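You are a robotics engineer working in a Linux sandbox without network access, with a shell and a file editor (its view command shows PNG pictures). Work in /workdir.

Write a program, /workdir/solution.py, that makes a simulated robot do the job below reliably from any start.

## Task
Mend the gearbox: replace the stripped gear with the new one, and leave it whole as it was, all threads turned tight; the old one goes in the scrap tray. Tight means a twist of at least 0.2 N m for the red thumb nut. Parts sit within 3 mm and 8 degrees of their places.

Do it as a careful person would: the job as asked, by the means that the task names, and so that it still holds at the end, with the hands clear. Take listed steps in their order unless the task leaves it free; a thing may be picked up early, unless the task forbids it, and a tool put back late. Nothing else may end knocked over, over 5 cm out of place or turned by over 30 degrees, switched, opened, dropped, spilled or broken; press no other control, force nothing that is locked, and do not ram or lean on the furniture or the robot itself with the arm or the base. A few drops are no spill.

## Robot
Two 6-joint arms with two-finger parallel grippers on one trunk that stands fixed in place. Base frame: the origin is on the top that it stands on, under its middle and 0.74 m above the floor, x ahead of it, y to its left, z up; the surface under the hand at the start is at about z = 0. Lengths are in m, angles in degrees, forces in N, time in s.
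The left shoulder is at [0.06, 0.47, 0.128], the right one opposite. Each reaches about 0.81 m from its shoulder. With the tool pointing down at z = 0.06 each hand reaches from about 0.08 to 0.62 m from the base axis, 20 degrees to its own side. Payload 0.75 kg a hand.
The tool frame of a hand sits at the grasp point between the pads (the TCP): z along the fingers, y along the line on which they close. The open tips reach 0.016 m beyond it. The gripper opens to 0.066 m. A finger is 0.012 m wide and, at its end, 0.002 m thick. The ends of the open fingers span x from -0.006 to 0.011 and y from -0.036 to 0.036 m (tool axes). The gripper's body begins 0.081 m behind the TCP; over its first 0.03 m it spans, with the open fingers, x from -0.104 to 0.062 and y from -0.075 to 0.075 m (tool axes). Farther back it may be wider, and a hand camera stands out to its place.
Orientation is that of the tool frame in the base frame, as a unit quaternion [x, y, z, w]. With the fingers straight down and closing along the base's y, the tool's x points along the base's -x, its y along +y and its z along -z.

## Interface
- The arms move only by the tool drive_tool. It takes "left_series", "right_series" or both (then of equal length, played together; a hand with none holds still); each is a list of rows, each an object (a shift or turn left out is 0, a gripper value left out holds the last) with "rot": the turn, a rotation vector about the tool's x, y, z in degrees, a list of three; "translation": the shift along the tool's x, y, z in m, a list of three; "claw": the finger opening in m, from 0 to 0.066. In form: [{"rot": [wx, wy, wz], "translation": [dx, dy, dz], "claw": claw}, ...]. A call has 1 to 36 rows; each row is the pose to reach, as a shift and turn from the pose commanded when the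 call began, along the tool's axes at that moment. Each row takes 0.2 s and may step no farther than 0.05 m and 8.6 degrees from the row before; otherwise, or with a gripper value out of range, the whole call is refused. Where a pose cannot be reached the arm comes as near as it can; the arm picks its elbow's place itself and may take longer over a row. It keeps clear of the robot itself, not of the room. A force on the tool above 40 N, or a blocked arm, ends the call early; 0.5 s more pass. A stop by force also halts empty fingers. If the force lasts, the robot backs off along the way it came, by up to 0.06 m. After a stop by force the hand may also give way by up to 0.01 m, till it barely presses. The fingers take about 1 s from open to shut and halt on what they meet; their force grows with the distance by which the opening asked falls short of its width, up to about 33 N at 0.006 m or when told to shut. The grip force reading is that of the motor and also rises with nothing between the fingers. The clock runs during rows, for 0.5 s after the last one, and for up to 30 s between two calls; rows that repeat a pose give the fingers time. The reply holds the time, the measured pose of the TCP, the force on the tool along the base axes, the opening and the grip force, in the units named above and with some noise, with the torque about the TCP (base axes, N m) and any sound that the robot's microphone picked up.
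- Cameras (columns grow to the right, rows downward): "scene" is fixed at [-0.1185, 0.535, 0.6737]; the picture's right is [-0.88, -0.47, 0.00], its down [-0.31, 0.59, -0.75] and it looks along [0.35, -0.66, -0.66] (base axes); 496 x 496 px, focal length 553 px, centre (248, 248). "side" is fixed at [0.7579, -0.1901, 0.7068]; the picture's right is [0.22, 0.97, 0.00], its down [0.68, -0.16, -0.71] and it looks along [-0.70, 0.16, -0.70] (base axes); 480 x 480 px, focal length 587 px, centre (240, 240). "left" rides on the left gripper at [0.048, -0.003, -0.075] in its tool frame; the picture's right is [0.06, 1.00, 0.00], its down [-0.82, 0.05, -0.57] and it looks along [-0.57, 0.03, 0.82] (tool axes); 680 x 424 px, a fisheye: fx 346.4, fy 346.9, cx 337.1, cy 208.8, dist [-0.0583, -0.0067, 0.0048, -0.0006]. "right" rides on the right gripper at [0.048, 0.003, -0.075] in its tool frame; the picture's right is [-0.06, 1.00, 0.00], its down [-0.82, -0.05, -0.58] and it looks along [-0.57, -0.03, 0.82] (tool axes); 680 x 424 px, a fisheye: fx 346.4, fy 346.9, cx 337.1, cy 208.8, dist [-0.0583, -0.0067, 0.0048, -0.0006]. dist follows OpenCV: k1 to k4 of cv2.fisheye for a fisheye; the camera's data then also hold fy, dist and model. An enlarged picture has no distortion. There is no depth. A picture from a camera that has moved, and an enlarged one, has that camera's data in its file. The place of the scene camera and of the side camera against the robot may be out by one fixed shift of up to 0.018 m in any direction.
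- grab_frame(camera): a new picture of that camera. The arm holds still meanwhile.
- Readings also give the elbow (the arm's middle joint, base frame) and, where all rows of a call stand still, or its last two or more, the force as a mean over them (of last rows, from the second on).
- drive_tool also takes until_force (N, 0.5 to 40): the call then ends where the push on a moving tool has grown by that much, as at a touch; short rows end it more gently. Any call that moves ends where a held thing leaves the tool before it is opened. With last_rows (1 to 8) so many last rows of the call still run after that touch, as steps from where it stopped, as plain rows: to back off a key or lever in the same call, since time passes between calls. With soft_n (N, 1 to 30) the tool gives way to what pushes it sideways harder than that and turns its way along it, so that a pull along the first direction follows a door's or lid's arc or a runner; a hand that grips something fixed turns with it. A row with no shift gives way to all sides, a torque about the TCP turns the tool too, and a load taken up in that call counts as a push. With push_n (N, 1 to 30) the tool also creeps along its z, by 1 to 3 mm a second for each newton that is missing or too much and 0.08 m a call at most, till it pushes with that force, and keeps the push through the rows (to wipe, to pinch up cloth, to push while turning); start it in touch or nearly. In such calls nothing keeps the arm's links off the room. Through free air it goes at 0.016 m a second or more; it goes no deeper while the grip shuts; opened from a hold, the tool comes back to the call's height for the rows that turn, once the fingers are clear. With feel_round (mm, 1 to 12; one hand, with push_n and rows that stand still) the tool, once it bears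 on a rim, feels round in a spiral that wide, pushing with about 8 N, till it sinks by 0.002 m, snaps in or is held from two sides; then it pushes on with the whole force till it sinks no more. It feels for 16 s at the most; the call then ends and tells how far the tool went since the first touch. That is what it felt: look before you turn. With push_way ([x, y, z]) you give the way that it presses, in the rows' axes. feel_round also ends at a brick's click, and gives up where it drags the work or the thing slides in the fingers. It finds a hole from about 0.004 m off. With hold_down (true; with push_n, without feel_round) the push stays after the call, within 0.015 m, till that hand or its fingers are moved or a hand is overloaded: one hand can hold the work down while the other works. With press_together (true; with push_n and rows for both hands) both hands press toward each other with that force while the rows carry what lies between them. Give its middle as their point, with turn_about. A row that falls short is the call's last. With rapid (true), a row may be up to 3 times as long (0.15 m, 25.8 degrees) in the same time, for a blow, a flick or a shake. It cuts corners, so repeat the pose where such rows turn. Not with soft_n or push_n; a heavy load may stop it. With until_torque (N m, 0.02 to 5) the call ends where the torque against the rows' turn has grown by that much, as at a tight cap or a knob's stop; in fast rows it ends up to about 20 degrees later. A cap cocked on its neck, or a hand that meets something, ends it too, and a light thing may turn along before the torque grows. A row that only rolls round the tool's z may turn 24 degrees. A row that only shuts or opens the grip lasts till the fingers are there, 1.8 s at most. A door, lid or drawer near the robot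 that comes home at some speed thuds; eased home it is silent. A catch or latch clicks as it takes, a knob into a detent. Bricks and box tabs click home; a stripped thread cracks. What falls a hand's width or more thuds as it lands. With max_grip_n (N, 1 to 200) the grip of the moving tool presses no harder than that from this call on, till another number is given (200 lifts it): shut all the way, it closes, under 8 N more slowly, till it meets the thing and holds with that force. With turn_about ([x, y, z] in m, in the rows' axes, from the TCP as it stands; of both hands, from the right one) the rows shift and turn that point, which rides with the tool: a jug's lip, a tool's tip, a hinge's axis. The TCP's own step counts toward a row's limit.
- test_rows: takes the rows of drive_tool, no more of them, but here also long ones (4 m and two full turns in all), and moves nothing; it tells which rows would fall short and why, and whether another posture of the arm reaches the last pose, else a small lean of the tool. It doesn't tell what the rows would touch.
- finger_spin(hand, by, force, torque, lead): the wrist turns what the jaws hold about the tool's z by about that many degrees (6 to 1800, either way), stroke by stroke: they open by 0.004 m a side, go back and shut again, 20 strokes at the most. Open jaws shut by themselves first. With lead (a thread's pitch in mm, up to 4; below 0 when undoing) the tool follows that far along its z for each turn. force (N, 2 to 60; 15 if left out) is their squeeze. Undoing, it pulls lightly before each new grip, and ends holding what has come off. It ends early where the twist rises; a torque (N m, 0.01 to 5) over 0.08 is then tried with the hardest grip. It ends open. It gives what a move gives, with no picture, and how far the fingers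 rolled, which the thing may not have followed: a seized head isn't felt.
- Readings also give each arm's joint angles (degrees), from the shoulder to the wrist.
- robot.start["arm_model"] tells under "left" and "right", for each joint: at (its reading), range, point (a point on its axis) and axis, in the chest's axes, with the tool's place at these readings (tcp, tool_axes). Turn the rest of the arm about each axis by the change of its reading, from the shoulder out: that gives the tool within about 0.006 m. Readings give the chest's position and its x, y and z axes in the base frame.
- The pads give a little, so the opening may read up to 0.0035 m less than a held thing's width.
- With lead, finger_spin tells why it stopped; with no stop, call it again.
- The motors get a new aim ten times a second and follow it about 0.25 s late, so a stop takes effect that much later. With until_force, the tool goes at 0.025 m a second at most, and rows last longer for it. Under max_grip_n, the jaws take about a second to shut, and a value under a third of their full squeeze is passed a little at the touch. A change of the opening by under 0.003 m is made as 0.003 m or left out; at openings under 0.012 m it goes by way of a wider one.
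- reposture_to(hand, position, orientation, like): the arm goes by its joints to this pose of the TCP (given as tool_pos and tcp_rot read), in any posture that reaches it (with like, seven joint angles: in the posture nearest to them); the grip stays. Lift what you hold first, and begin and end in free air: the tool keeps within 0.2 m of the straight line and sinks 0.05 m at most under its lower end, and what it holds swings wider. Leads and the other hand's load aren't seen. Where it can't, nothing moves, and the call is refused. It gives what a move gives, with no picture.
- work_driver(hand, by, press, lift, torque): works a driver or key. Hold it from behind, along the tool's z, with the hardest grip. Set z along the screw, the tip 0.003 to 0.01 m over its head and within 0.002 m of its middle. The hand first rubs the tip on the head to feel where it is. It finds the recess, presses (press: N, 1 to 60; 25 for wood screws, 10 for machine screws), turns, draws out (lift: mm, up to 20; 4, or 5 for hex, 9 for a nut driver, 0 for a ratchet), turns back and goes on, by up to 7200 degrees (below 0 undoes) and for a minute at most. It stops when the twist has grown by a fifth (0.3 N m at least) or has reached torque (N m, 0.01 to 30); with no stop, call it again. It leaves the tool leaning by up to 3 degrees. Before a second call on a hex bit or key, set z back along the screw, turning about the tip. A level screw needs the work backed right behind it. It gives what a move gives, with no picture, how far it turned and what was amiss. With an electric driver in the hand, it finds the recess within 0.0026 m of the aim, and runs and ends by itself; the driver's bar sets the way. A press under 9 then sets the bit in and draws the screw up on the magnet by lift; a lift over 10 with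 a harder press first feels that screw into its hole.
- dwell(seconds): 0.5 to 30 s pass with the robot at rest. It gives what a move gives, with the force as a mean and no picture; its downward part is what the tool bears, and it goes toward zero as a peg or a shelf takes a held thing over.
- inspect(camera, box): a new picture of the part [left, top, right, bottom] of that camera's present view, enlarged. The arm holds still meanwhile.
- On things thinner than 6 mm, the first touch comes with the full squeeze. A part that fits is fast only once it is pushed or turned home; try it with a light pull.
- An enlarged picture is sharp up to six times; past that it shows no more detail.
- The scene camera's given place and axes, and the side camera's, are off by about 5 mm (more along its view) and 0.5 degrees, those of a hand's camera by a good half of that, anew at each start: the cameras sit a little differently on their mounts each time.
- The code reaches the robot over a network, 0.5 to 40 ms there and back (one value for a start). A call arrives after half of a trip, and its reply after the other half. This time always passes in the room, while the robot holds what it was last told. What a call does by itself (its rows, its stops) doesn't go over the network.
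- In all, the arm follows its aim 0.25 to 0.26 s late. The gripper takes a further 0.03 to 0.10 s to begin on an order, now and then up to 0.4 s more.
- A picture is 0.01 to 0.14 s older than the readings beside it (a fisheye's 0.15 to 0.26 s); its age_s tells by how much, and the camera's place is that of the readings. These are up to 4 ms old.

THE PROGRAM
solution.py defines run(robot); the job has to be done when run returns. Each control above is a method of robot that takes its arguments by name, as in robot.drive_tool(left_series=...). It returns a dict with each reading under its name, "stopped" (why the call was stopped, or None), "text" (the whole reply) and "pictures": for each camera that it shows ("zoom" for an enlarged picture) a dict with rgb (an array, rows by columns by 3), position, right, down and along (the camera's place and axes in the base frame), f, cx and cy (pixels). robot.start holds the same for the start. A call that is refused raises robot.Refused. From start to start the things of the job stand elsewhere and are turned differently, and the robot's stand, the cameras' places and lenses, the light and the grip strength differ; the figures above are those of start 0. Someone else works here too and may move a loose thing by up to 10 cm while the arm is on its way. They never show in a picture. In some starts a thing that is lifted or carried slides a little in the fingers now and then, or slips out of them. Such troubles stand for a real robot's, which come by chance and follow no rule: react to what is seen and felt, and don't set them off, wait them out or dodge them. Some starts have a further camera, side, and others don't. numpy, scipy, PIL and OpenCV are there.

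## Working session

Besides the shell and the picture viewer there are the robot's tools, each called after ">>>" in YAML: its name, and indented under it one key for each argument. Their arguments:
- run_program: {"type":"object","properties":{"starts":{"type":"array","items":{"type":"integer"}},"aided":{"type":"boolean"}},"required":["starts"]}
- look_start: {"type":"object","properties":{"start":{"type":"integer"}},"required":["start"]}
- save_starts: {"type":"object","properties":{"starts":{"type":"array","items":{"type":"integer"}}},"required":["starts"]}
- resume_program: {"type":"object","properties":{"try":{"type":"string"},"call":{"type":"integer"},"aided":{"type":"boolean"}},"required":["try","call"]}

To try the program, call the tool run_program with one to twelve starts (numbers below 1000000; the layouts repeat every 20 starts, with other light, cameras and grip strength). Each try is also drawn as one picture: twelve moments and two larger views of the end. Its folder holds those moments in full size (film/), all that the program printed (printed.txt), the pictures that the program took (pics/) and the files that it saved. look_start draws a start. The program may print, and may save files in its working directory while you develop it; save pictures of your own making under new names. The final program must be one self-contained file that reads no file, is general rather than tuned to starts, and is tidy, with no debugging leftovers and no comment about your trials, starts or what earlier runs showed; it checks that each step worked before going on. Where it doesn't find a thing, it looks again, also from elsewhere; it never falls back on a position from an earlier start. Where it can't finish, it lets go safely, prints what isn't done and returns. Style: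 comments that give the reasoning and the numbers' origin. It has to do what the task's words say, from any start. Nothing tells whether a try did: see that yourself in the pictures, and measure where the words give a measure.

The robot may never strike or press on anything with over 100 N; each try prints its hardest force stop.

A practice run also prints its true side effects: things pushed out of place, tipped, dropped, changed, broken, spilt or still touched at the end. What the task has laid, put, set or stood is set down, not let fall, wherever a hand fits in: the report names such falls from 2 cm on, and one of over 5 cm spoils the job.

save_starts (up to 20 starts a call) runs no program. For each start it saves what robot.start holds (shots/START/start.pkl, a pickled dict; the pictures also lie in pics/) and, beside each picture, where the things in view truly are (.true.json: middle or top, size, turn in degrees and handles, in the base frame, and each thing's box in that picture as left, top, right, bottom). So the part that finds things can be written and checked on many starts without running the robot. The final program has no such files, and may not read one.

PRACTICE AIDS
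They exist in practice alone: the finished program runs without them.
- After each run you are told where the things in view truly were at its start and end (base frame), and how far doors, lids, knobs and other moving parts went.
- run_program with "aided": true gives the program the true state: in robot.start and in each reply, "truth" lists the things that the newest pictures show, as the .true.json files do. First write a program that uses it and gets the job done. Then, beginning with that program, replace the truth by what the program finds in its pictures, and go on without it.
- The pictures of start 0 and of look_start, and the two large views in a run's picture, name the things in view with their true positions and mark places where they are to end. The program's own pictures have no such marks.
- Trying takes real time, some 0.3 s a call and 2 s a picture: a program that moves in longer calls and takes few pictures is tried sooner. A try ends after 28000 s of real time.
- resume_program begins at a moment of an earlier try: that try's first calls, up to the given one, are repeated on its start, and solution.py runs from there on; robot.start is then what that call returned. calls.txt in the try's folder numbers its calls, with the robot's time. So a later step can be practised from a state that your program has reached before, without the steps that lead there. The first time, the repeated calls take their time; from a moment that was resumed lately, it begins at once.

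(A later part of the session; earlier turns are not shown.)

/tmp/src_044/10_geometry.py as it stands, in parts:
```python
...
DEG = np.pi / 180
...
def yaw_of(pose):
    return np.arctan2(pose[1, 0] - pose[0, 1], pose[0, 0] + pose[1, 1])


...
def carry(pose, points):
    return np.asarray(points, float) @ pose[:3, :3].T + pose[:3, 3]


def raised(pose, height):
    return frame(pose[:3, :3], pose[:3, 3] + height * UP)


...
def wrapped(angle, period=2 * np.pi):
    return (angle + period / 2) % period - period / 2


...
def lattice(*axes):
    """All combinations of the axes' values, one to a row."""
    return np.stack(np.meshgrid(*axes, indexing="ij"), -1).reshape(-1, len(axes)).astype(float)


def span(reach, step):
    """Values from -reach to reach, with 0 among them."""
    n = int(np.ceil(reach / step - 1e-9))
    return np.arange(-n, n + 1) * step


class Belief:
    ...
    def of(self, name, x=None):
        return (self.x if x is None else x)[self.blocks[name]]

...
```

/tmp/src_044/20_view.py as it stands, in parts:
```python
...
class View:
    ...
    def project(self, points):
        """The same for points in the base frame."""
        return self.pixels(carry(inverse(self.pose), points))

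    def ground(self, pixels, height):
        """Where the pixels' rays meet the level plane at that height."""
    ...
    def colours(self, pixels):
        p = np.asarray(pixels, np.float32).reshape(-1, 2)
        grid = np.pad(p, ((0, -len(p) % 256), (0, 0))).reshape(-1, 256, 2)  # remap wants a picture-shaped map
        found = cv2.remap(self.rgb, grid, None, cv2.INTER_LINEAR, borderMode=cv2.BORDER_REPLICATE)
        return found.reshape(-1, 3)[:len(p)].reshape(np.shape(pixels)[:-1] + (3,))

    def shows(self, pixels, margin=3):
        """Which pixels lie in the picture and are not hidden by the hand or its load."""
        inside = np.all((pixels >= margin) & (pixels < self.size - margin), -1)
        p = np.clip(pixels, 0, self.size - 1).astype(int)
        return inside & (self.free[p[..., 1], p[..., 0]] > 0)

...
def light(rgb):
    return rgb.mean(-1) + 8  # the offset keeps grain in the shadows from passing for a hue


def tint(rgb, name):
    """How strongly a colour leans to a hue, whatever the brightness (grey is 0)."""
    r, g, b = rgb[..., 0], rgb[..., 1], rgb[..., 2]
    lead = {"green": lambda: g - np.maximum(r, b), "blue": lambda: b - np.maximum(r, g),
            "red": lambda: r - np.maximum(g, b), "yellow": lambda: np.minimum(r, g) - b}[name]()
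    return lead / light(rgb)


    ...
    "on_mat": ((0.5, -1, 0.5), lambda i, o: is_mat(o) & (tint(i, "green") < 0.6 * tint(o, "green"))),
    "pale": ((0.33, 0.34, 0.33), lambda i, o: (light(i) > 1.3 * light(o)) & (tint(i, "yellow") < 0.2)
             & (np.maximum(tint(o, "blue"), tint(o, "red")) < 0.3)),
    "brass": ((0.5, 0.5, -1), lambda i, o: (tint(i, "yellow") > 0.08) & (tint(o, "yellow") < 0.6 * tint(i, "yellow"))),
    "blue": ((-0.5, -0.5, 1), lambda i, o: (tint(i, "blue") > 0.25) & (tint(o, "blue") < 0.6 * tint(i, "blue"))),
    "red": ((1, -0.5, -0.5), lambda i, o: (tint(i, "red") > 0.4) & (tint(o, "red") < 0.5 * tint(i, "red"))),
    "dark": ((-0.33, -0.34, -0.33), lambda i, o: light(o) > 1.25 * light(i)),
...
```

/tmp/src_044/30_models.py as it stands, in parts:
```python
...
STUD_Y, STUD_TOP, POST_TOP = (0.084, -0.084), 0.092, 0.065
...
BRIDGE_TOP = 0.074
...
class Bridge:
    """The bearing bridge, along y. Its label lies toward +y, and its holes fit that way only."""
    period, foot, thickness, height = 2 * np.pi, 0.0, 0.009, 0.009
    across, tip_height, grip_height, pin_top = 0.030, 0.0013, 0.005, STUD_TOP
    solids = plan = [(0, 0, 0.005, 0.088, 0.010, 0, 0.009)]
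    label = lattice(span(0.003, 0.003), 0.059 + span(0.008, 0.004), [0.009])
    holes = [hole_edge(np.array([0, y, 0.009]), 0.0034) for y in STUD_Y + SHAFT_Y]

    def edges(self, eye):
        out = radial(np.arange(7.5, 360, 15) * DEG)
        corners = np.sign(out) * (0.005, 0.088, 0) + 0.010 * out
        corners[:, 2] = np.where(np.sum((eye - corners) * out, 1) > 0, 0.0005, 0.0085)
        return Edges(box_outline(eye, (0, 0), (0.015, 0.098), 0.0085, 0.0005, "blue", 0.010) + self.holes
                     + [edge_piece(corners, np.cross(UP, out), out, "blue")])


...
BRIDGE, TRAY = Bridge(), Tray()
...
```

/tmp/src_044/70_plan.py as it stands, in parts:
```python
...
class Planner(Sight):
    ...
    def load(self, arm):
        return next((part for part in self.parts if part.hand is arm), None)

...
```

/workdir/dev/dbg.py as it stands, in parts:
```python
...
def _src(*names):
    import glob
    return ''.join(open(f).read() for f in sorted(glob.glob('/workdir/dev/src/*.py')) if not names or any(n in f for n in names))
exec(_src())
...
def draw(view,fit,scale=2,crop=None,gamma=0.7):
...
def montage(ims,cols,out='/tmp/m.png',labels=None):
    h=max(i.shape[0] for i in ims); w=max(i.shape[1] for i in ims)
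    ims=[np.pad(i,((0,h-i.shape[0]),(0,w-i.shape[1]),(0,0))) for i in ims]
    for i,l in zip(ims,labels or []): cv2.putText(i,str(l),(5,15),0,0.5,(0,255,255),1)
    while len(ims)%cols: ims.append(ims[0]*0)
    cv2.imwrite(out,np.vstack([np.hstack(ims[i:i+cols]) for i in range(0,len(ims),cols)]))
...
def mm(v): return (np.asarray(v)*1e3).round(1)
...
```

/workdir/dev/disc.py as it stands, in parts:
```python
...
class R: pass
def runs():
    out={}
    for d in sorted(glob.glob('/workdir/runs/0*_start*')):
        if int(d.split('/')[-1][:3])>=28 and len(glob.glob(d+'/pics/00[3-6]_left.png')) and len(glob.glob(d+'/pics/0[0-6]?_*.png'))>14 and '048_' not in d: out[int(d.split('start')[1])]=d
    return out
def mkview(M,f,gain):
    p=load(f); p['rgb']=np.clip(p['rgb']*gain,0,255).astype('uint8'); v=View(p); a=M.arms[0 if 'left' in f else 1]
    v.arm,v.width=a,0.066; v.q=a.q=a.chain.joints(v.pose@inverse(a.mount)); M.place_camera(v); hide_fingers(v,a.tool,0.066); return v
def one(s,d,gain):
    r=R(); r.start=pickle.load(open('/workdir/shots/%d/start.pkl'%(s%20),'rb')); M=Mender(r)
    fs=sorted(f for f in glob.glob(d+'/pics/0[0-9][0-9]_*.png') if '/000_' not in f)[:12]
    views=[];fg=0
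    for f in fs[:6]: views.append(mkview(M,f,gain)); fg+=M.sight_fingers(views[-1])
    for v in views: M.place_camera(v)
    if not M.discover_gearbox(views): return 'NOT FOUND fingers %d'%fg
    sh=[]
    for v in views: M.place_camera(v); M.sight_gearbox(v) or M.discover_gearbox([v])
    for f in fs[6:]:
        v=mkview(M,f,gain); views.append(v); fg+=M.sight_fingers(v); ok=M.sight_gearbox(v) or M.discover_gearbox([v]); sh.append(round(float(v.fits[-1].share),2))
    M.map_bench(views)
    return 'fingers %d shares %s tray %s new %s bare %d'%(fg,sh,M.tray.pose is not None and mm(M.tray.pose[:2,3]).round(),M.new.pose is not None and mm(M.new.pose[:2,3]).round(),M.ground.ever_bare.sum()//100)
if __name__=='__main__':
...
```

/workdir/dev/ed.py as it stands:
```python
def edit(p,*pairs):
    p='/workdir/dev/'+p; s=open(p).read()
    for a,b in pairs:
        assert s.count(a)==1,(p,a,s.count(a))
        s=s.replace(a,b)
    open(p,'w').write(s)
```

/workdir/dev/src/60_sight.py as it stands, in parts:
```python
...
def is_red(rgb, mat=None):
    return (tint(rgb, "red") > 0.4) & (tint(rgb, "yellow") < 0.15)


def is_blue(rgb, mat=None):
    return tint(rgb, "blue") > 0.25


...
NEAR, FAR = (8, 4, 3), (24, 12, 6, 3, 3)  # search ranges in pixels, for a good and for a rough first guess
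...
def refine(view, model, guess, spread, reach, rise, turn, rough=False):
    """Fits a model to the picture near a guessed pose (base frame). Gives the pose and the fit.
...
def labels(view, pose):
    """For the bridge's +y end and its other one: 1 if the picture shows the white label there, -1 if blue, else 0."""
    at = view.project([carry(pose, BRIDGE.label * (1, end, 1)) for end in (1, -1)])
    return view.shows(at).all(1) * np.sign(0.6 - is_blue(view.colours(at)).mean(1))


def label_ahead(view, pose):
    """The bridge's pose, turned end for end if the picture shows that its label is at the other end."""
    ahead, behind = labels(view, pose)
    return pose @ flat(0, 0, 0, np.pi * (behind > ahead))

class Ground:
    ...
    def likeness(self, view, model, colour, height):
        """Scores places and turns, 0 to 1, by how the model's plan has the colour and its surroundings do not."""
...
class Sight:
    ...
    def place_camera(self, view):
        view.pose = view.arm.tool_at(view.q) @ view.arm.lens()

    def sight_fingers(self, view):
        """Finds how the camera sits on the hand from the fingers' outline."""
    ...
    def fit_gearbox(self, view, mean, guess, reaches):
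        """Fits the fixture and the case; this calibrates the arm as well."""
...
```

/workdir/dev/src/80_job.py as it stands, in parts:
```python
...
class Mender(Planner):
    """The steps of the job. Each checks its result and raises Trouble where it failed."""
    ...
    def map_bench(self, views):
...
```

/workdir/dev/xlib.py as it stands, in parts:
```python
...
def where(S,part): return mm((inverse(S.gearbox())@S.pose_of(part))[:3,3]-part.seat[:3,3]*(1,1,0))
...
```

```bash
cd /workdir/dev; cp -r src /tmp/src_048; cat > /tmp/e.py <<'EOF'
exec(open('/workdir/dev/ed.py').read())
edit('src/20_view.py',
('''    lead = {"green": lambda: g - np.maximum(r, b), "blue": lambda: b - np.maximum(r, g),
            "red": lambda: r - np.maximum(g, b), "yellow": lambda: np.minimum(r, g) - b}[name]()
    return lead / light(rgb)
''','''    # The mat's green is a bluish one, so its lead over red counts half and its lead over blue double.
    lead = {"green": lambda: np.minimum((g - r) / 2, (g - b) * 2), "blue": lambda: b - np.maximum(r, g),
            "red": lambda: r - np.maximum(g, b), "yellow": lambda: np.minimum(r, g) - b}[name]()
    return lead / np.minimum(light(rgb), 150)  # what is brighter is mostly glare, which adds white but no hue
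'''))
edit('src/30_models.py',
('''    label = lattice(span(0.003, 0.003), 0.059 + span(0.008, 0.004), [0.009])
''','''    label, beside_label = (lattice(x, 0.059 + span(0.008, 0.004), [0.009]) for x in ([-0.002, 0.002], [-0.01, 0.01]))
'''))
edit('src/60_sight.py',
('''    """For the bridge's +y end and its other one: 1 if the picture shows the white label there, -1 if blue, else 0."""
    at = view.project([carry(pose, BRIDGE.label * (1, end, 1)) for end in (1, -1)])
    return view.shows(at).all(1) * np.sign(0.6 - is_blue(view.colours(at)).mean(1))
''','''    """For the bridge's +y end and its other one: 1 if the picture shows the white label there, -1 if blue, else 0.

    Glare can whiten the bridge itself, so the label's place is compared with the strips beside it.
    """
    at = view.project([[carry(pose, points * (1, end, 1)) for end in (1, -1)]
                       for points in (BRIDGE.label, BRIDGE.beside_label)])
    label, beside = tint(view.colours(at), "blue").mean(-1)
    return (view.shows(at[0]).all(1) & (beside > 0.12)) * np.sign(0.65 * beside - label)
'''))
EOF
python /tmp/e.py; awk 'length>120 && !/# DEV/' src/*.py; time (timeout 560 python disc.py 1,1.12,1.25 51 48 104 32 112 > /tmp/d0 & timeout 560 python disc.py 0.7,1,1.25 136 26 131 22 109 > /tmp/d1; wait); cat /tmp/d0 /tmp/d1
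```

```text
51 1.0 fingers 12 shares [1.0, 0.83, 0.93, 0.0, 0.92, 0.92] tray [ 90. 230.] new [ 182. -278.] bare 694
51 1.12 NOT FOUND fingers 6
51 1.25 NOT FOUND fingers 6
48 1.0 fingers 10 shares [0.99, 0.97, 0.94, 0.94, 1.0, 0.98] tray [160. 242.] new [ 28. -92.] bare 658
48 1.12 NOT FOUND fingers 4
48 1.25 NOT FOUND fingers 4
104 1.0 fingers 12 shares [0.94, 0.92, 0.95, 0.98, 0.96, 0.9] tray [330. 215.] new [ 300. -182.] bare 995
104 1.12 fingers 12 shares [0.9, 0.93, 0.96, 0.95, 0.97, 0.91] tray [330. 215.] new [ 300. -182.] bare 997
104 1.25 fingers 12 shares [0.66, 0.95, 0.88, 0.68, 0.91, 0.9] tray [330. 215.] new [ 300. -182.] bare 997
32 1.0 fingers 12 shares [0.98, 0.99, 0.88, 0.98, 0.95, 0.98] tray [188. 138.] new [ 120. -260.] bare 594
32 1.12 fingers 12 shares [0.91, 0.97, 0.66, 0.98, 0.95, 0.99] tray [188. 138.] new [ 120. -260.] bare 594
32 1.25 fingers 12 shares [0.79, 0.82, 0.49, 0.94, 0.94, 0.98] tray [190. 135.] new [ 122. -262.] bare 597
112 1.0 fingers 12 shares [0.97, 0.98, 0.98, 0.98, 0.95, 0.99] tray [190. 135.] new [ 122. -260.] bare 598
112 1.12 fingers 12 shares [0.97, 0.98, 0.98, 0.98, 0.96, 0.98] tray [190. 135.] new [ 122. -260.] bare 599
112 1.25 fingers 12 shares [0.9, 0.97, 0.97, 0.91, 0.88, 0.87] tray [190. 135.] new [ 122. -260.] bare 600
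136 0.7 fingers 12 shares [1.0, 0.95, 0.91, 0.95, 0.95, 0.92] tray [270. 295.] new [132. -68.] bare 857
136 1.0 fingers 12 shares [1.0, 0.95, 0.91, 0.95, 0.95, 0.92] tray [270. 300.] new [132. -68.] bare 857
136 1.25 fingers 12 shares [0.96, 0.94, 0.96, 0.9, 0.96, 0.93] tray [272. 298.] new [132. -68.] bare 858
26 0.7 fingers 12 shares [1.0, 0.97, 0.96, 0.93, 0.94, 0.92] tray [215. 292.] new [ 258. -252.] bare 785
26 1.0 fingers 12 shares [1.0, 0.96, 0.96, 0.93, 0.94, 0.92] tray [215. 292.] new [ 258. -252.] bare 787
26 1.25 fingers 12 shares [0.94, 0.97, 0.96, 0.89, 0.97, 0.92] tray [215. 292.] new [ 258. -252.] bare 788
131 0.7 fingers 11 shares [1.0, 0.98, 0.97, 0.86, 0.99, 1.0] tray [ 90. 232.] new [ 180. -278.] bare 686
131 1.0 fingers 11 shares [1.0, 0.98, 0.97, 0.86, 0.99, 1.0] tray [ 90. 232.] new [ 180. -278.] bare 686
131 1.25 fingers 12 shares [0.71, 0.96, 0.65, 0.6, 0.84, 0.88] tray [ 92. 230.] new [ 185. -278.] bare 691
22 0.7 fingers 12 shares [0.9, 0.94, 0.97, 0.97, 0.95, 0.94] tray [220. 218.] new [ 318. -240.] bare 803
22 1.0 fingers 12 shares [0.9, 0.95, 0.97, 0.97, 0.95, 0.94] tray [220. 218.] new [ 315. -240.] bare 804
22 1.25 fingers 12 shares [0.63, 0.82, 0.82, 0.71, 0.97, 0.97] tray [220. 218.] new [ 318. -242.] bare 800
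109 0.7 fingers 11 shares [1.0, 1.0, 0.96, 1.0, 0.99, 1.0] tray [178. 175.] new [ 188. -325.] bare 781
109 1.0 fingers 11 shares [1.0, 1.0, 0.97, 1.0, 0.99, 1.0] tray [178. 175.] new [ 188. -325.] bare 783
109 1.25 fingers 11 shares [0.75, 0.96, 0.94, 0.85, 0.94, 0.9] tray [178. 175.] new [ 185. -325.] bare 785
real	3m43.896s
user	6m40.651s
sys	0m5.086s
```

```bash
cd /workdir/dev; cat > /tmp/t.py <<'EOF'
exec(open('/workdir/dev/disc.py').read().split("if __name__")[0])
rs=runs(); ims=[]
for s in (51,48):
    d=rs[s]; gain=1.12
    r=R(); r.start=pickle.load(open('/workdir/shots/%d/start.pkl'%(s%20),'rb')); M=Mender(r)
    fs=sorted(f for f in glob.glob(d+'/pics/0[0-9][0-9]_*.png') if '/000_' not in f)[:12]
    views=[]
    for f in fs[:6]: views.append(mkview(M,f,gain)); print(M.sight_fingers(views[-1]),round(views[-1].fits[-1].share,2),end=' ')
    print()
    for v in views: M.place_camera(v)
    for i,view in enumerate(views):
        view.fits=[]
        for sc,pose in M.ground.likeness(view, BRIDGE, is_blue_or_red, BRIDGE_TOP)[:2]:
            p2, fit = refine(view, BRIDGE, raised(pose, POST_TOP), [0.01] * 5 + [0.1], 0.006, 0, 3 * DEG)
            print(s,i,round(sc,2),mm(pose[:2,3]),round(yaw_of(pose)/DEG),'->',mm(p2[:3,3]),round(fit.share,2),fit.met); view.fits.append(fit)
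            for flip in (0, np.pi) if fit.share > 0.3 else ():
                guess = M.belief.x.copy(); M.belief.of("fixture", guess)[:] = *p2[:2, 3], wrapped(yaw_of(p2) + flip)
                f=M.fit_gearbox(view, guess, guess, FAR); print('     ',round(f.share,2),f.met)
        if i in (1,3,4): ims.append(draw(view,view.fits,1,gamma=1))
montage(ims,2)
EOF
python /tmp/t.py
```

```text
True 0.97 True 1.0 True 0.81 True 1.0 True 1.0 True 0.8 
51 1 0.35 [117.5 277.5] 28 -> [114.1 281.1  63.7] 0.12 14
51 2 0.45 [145. 210.] 28 -> [147.1 205.6  61.9] 0.11 23
51 2 0.43 [127.5 242.5] 28 -> [122.6 247.1  68.1] 0.11 21
51 3 0.41 [ 340.  -557.5] 11 -> [ 334.1 -555.5   61.3] 0.17 35
51 3 0.39 [ 397.5 -472.5] 95 -> [ 389.4 -478.6   67.4] 0.36 55
      0.0 0
      0.0 0
51 5 0.38 [ 30.  192.5] 32 -> [ 30.  192.5  65. ] 0.0 0
51 5 0.34 [ 67.5 125. ] 133 -> [ 64.  123.3  66.4] 0.12 24
True 1.0 True 1.0 True 0.95 False 0.6 False 0.59 True 0.95 
48 1 0.74 [140.  -47.5] 179 -> [138.6 -47.1  78. ] 0.63 107
      0.43 195
      0.68 340
48 1 0.58 [ 140. -100.] 179 -> [137.8 -95.7  68. ] 0.5 74
      0.21 93
      0.34 156
48 2 0.51 [137.5 -80. ] 0 -> [138.3 -79.4  65.4] 0.63 71
      0.57 151
      0.19 46
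48 2 0.37 [182.5 240. ] 147 -> [184.8 238.5  62.5] 0.14 28
48 3 0.46 [ 362.5 -450. ] 91 -> [ 367.2 -452.    69.5] 0.44 70
      0.0 0
      0.0 0
48 3 0.46 [ 295.  -527.5] 7 -> [ 297.3 -520.9   63. ] 0.25 52
48 4 0.4 [142.5  -2.5] 4 -> [139.7  -9.3  66.2] 0.27 55
48 4 0.39 [142.5  22.5] 4 -> [139.2  15.7  65.7] 0.3 61
48 5 0.34 [ 295.  -182.5] 161 -> [ 288.6 -177.9   66.6] 0.25 44
48 5 0.34 [135. 160.] 42 -> [143.2 161.3  66.6] 0.14 15
```

View /tmp/m.png

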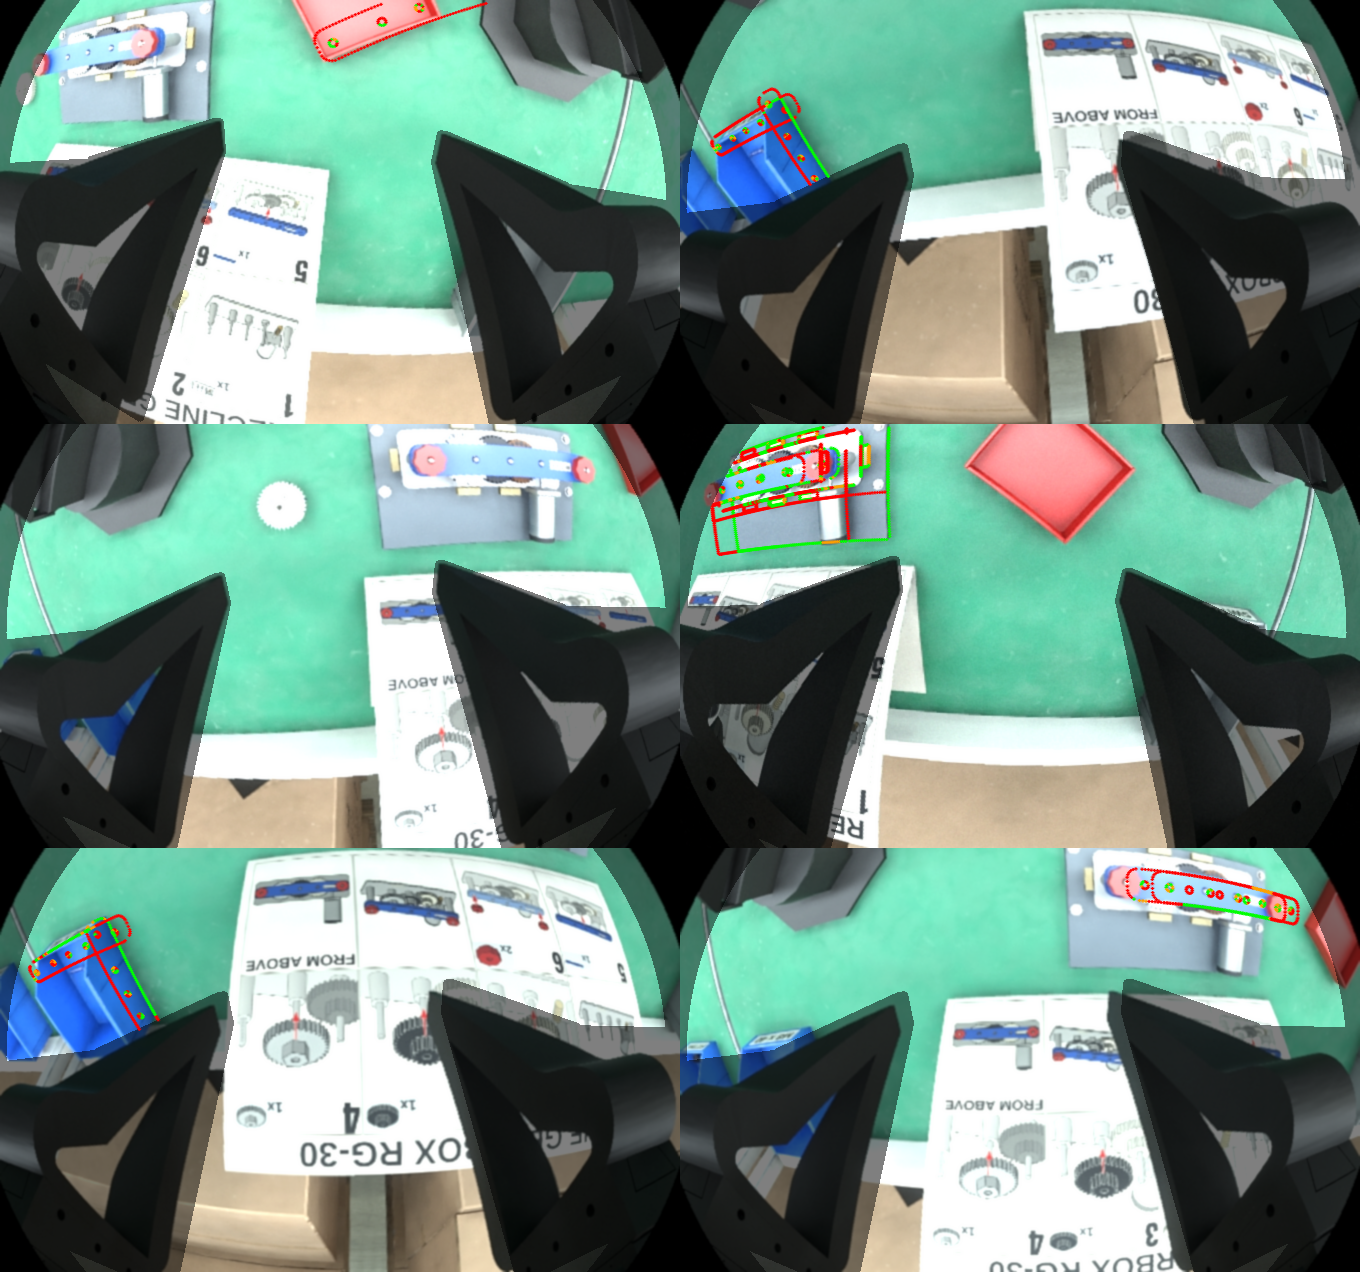

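```bash
cd /workdir/dev; cat > /tmp/t2.py <<'EOF'
exec(open('/workdir/dev/dbg.py').read())
D={**pickle.load(open('/tmp/col0.pkl','rb')),**pickle.load(open('/tmp/col1.pkl','rb'))}
K={}
for s,rec in D.items():
    for k,side,c in rec: K.setdefault(k,[]).append(np.median(c,0))
K={k:np.array(v) for k,v in K.items()}
def blue(c,kind):
    r,g,b=c.T
    if kind=='plain': l=b-np.maximum(r,g)
    if kind=='wide': l=np.minimum(0.6*(b-r),2*(b-g))
    if kind=='declip': l=np.where(b>248,np.minimum(b-r,4*(b-g)),b-np.maximum(r,g))
    if kind=='declip2': l=np.where(b>245,np.minimum(0.8*(b-r),6*(b-g)),b-np.maximum(r,g))
    return l/np.minimum(light(c),150)
for kind in ('plain','wide','declip','declip2'):
    o=[]
    for g in (1,1.12,1.25):
        f=lambda k:blue(np.clip(K[k]*g,0,255),kind)
        o.append('pos %s neg %s'%(np.percentile(f('bridge'),[0,0.5,2]).round(2),np.array([np.percentile(f(k),99) for k in ('plate','case','label','mat')]).round(2)))
    print(kind.ljust(7),' | '.join(o))
EOF
python /tmp/t2.py
```

```text
plain   pos [0.24 0.31 0.39] neg [ 0.15  0.1   0.15 -0.15] | pos [0.06 0.19 0.25] neg [ 0.16  0.06  0.13 -0.16] | pos [0.   0.02 0.08] neg [ 0.18  0.03  0.08 -0.17]
wide    pos [0.3  0.34 0.38] neg [ 0.18  0.1   0.13 -0.3 ] | pos [0.13 0.27 0.34] neg [ 0.19  0.07  0.13 -0.31] | pos [0.   0.04 0.16] neg [ 0.21  0.03  0.08 -0.34]
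declip  pos [0.31 0.44 0.47] neg [ 0.15  0.14  0.16 -0.15] | pos [0.25 0.44 0.51] neg [ 0.16  0.11  0.19 -0.16] | pos [0.   0.08 0.32] neg [ 0.18  0.04  0.11 -0.17]
declip2 pos [0.31 0.44 0.46] neg [ 0.15  0.12  0.16 -0.15] | pos [0.29 0.36 0.45] neg [ 0.16  0.09  0.17 -0.16] | pos [0.   0.11 0.32] neg [ 0.18  0.04  0.09 -0.17]
```

```bash
cd /workdir/dev; cat > /tmp/e.py <<'EOF'
exec(open('/workdir/dev/ed.py').read())
edit('src/20_view.py',
('''    # The mat's green is a bluish one, so its lead over red counts half and its lead over blue double.
    lead = {"green": lambda: np.minimum((g - r) / 2, (g - b) * 2), "blue": lambda: b - np.maximum(r, g),
''','''    # The mat's green is a bluish one. So is the bridge's blue where that channel is burnt out: it turns toward cyan.
    lead = {"green": lambda: np.minimum((g - r) / 2, (g - b) * 2),
            "blue": lambda: np.minimum(b - r, (b - g) * np.where(b > 248, 4, 1)),
'''),
('''(tint(i, "red") > 0.4) &''','''(tint(i, "red") > 0.3) &'''))
edit('src/60_sight.py',('''(tint(rgb, "red") > 0.4) &''','''(tint(rgb, "red") > 0.3) &'''))
EOF
python /tmp/e.py; awk 'length>120 && !/# DEV/' src/*.py; time (timeout 560 python disc.py 1,1.12,1.25 51 32 > /tmp/d0 & timeout 560 python disc.py 1,1.12,1.25 48 104 > /tmp/d1; wait); cat /tmp/d0 /tmp/d1
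```

```text
51 1.0 fingers 12 shares [1.0, 0.83, 0.93, 0.0, 0.92, 0.92] tray [ 90. 230.] new [ 182. -278.] bare 694
51 1.12 NOT FOUND fingers 6
51 1.25 NOT FOUND fingers 6
32 1.0 fingers 12 shares [0.98, 0.99, 0.88, 0.98, 0.95, 0.98] tray [188. 138.] new [ 120. -260.] bare 594
32 1.12 fingers 12 shares [0.91, 0.97, 0.66, 0.98, 0.95, 0.99] tray [188. 138.] new [ 120. -260.] bare 594
32 1.25 fingers 12 shares [0.79, 0.82, 0.49, 0.95, 0.94, 0.98] tray [190. 135.] new [ 122. -262.] bare 597
48 1.0 fingers 10 shares [0.99, 0.97, 0.94, 0.94, 1.0, 0.98] tray [160. 242.] new [ 28. -92.] bare 658
48 1.12 NOT FOUND fingers 4
48 1.25 NOT FOUND fingers 4
104 1.0 fingers 12 shares [0.94, 0.92, 0.95, 0.98, 0.96, 0.9] tray [330. 215.] new [ 300. -182.] bare 995
104 1.12 fingers 12 shares [0.9, 0.92, 0.96, 0.95, 0.97, 0.91] tray [330. 215.] new [ 300. -182.] bare 997
104 1.25 fingers 12 shares [0.66, 0.95, 0.89, 0.68, 0.91, 0.9] tray [330. 215.] new [ 300. -182.] bare 997
real	1m14.476s
user	2m18.619s
sys	0m1.843s
```

```bash
cd /workdir/dev; sed -i 's/if i in (1,3,4): ims.append(draw(view,view.fits,1,gamma=1))/if i in (1,4): ims+=[draw(view,view.fits,2,(0,0,340,170) if i==1 else (340,0,680,170),gamma=1),cv2.resize((np.dstack([is_blue(view.rgb),is_mat(view.rgb),is_red(view.rgb)])*255).astype("uint8")[:170,(0 if i==1 else 340):(340 if i==1 else 680)],None,fx=2,fy=2)]/' /tmp/t.py; python /tmp/t.py
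```

```text
True 0.97 True 1.0 True 0.81 True 1.0 True 1.0 True 0.8 
51 1 0.55 [145. -45.] 179 -> [141.9 -48.4  70.6] 0.54 102
      0.27 124
      0.56 293
51 1 0.5 [142.5 -90. ] 175 -> [140.1 -86.2  68.9] 0.47 73
      0.2 86
      0.56 294
51 2 0.36 [142.5 210. ] 28 -> [146.7 206.1  60.1] 0.11 22
51 2 0.36 [ 57.5 235. ] 28 -> [ 55.9 239.1  63.1] 0.11 23
51 3 0.41 [ 340.  -557.5] 11 -> [ 334.1 -555.5   61.3] 0.17 35
51 3 0.39 [ 397.5 -472.5] 95 -> [ 389.4 -478.6   67.4] 0.36 55
      0.0 0
      0.0 0
51 4 0.79 [140. -45.] 7 -> [137.9 -47.6  70.9] 0.51 105
      0.65 298
      0.42 177
51 5 0.38 [ 30.  192.5] 32 -> [ 30.  192.5  65. ] 0.0 0
51 5 0.36 [132.5 -15. ] 179 -> [137.7 -17.5  64.7] 0.55 46
      0.27 96
      0.6 223
True 1.0 True 1.0 True 0.95 False 0.6 False 0.59 True 0.95 
48 1 0.84 [140.  -47.5] 0 -> [138.5 -48.9  74.1] 0.63 112
      0.68 340
      0.43 194
48 1 0.34 [197.5 252.5] 144 -> [198.3 257.1  68.5] 0.12 21
48 2 0.54 [137.5 -80. ] 0 -> [138.3 -79.4  65.4] 0.64 72
      0.57 151
      0.19 47
48 2 0.37 [180.  237.5] 147 -> [185.2 238.4  62.2] 0.14 28
48 3 0.46 [ 362.5 -450. ] 91 -> [ 367.2 -452.    69.5] 0.44 70
      0.0 0
      0.0 0
48 3 0.46 [ 295.  -527.5] 7 -> [ 297.4 -520.9   62.9] 0.22 45
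48 4 0.84 [140.  -5.] 0 -> [139.1  -9.8  68.2] 0.4 81
      0.7 342
      0.45 196
48 4 0.38 [190.  217.5] 147 -> [193.3 219.9  68.2] 0.11 9
48 5 0.34 [ 295.  -182.5] 161 -> [ 288.6 -177.9   66.6] 0.25 44
48 5 0.34 [135. 160.] 42 -> [143.2 161.3  66.6] 0.14 15
```

View /tmp/m.png

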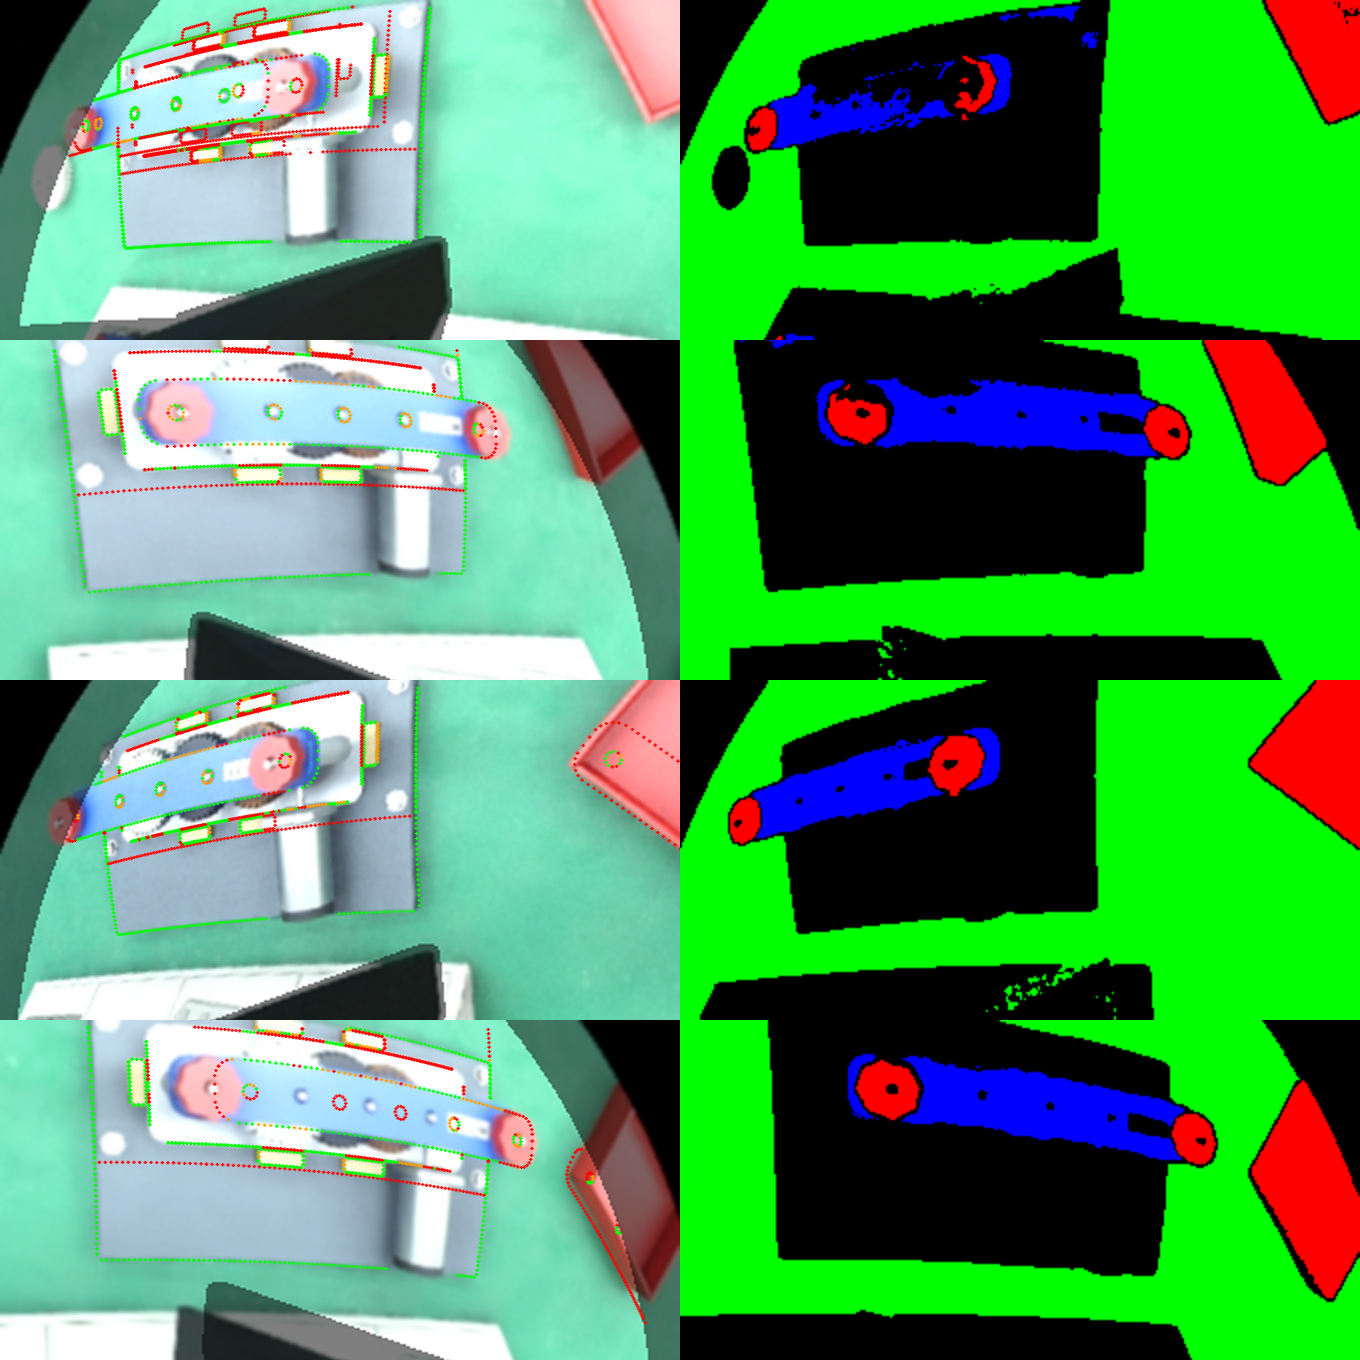

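```bash
cd /workdir/dev; cat > /tmp/e.py <<'EOF'
exec(open('/workdir/dev/ed.py').read())
edit('src/20_view.py',
('''    "pale": ((0.33, 0.34, 0.33), lambda i, o: (light(i) > 1.3 * light(o)) & (tint(i, "yellow") < 0.2)
''','''    "pale": ((0.33, 0.34, 0.33), lambda i, o: (light(i) > np.minimum(1.3 * light(o), 250)) & (tint(i, "yellow") < 0.2)
'''))
edit('disc.py',("    M.map_bench(views)\n","    M.map_bench(views); np.save('/tmp/h_%s_%d_%g.npy'%(os.environ.get('TAG','new'),s,gain),M.ground.heights)\n"))
edit('dbg.py',("glob.glob('/workdir/dev/src/*.py')","glob.glob(__import__('os').environ.get('SRC','/workdir/dev/src')+'/*.py')"))
EOF
python /tmp/e.py; awk 'length>120 && !/# DEV/' src/*.py; time (timeout 560 python disc.py 1,1.12,1.25 51 32 > /tmp/d0 & timeout 560 python disc.py 1,1.12,1.25 48 104 > /tmp/d1; wait); cat /tmp/d0 /tmp/d1
(python disc.py 1 > /tmp/dnew 2>&1 &) ; (SRC=/tmp/src_048 TAG=old python disc.py 1 > /tmp/dold 2>&1 &)
```

```text
51 1.0 fingers 12 shares [1.0, 0.89, 0.96, 0.0, 0.98, 0.97] tray [ 90. 230.] new [ 182. -278.] bare 694
51 1.12 fingers 12 shares [1.0, 0.87, 0.89, 0.0, 0.95, 0.9] tray [ 90. 230.] new [ 182. -278.] bare 695
51 1.25 NOT FOUND fingers 6
32 1.0 fingers 12 shares [0.98, 0.99, 0.91, 0.98, 0.95, 0.99] tray [188. 138.] new [ 120. -260.] bare 594
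32 1.12 fingers 12 shares [0.95, 0.97, 0.79, 0.98, 0.95, 0.98] tray [188. 138.] new [ 120. -260.] bare 594
32 1.25 fingers 12 shares [0.91, 0.83, 0.72, 0.97, 0.94, 0.98] tray [190. 132.] new [ 120. -260.] bare 596
48 1.0 fingers 10 shares [1.0, 0.97, 0.94, 0.96, 1.0, 0.99] tray [160. 242.] new [ 28. -92.] bare 658
48 1.12 fingers 10 shares [1.0, 0.98, 0.91, 0.95, 0.99, 0.99] tray [160. 242.] new [ 25. -95.] bare 660
48 1.25 NOT FOUND fingers 4
104 1.0 fingers 12 shares [0.95, 0.92, 0.95, 1.0, 0.96, 0.91] tray [330. 215.] new [ 300. -182.] bare 995
104 1.12 fingers 12 shares [0.95, 0.92, 0.97, 0.99, 0.97, 0.91] tray [330. 215.] new [ 300. -182.] bare 997
104 1.25 fingers 12 shares [0.83, 0.96, 0.93, 0.87, 0.92, 0.9] tray [330. 215.] new [ 300. -182.] bare 996
real	1m24.954s
user	2m40.324s
sys	0m1.895s
```

```bash
sleep 570; wc -l /tmp/dnew /tmp/dold
```

```text
  44 /tmp/dnew
  43 /tmp/dold
  87 total
```

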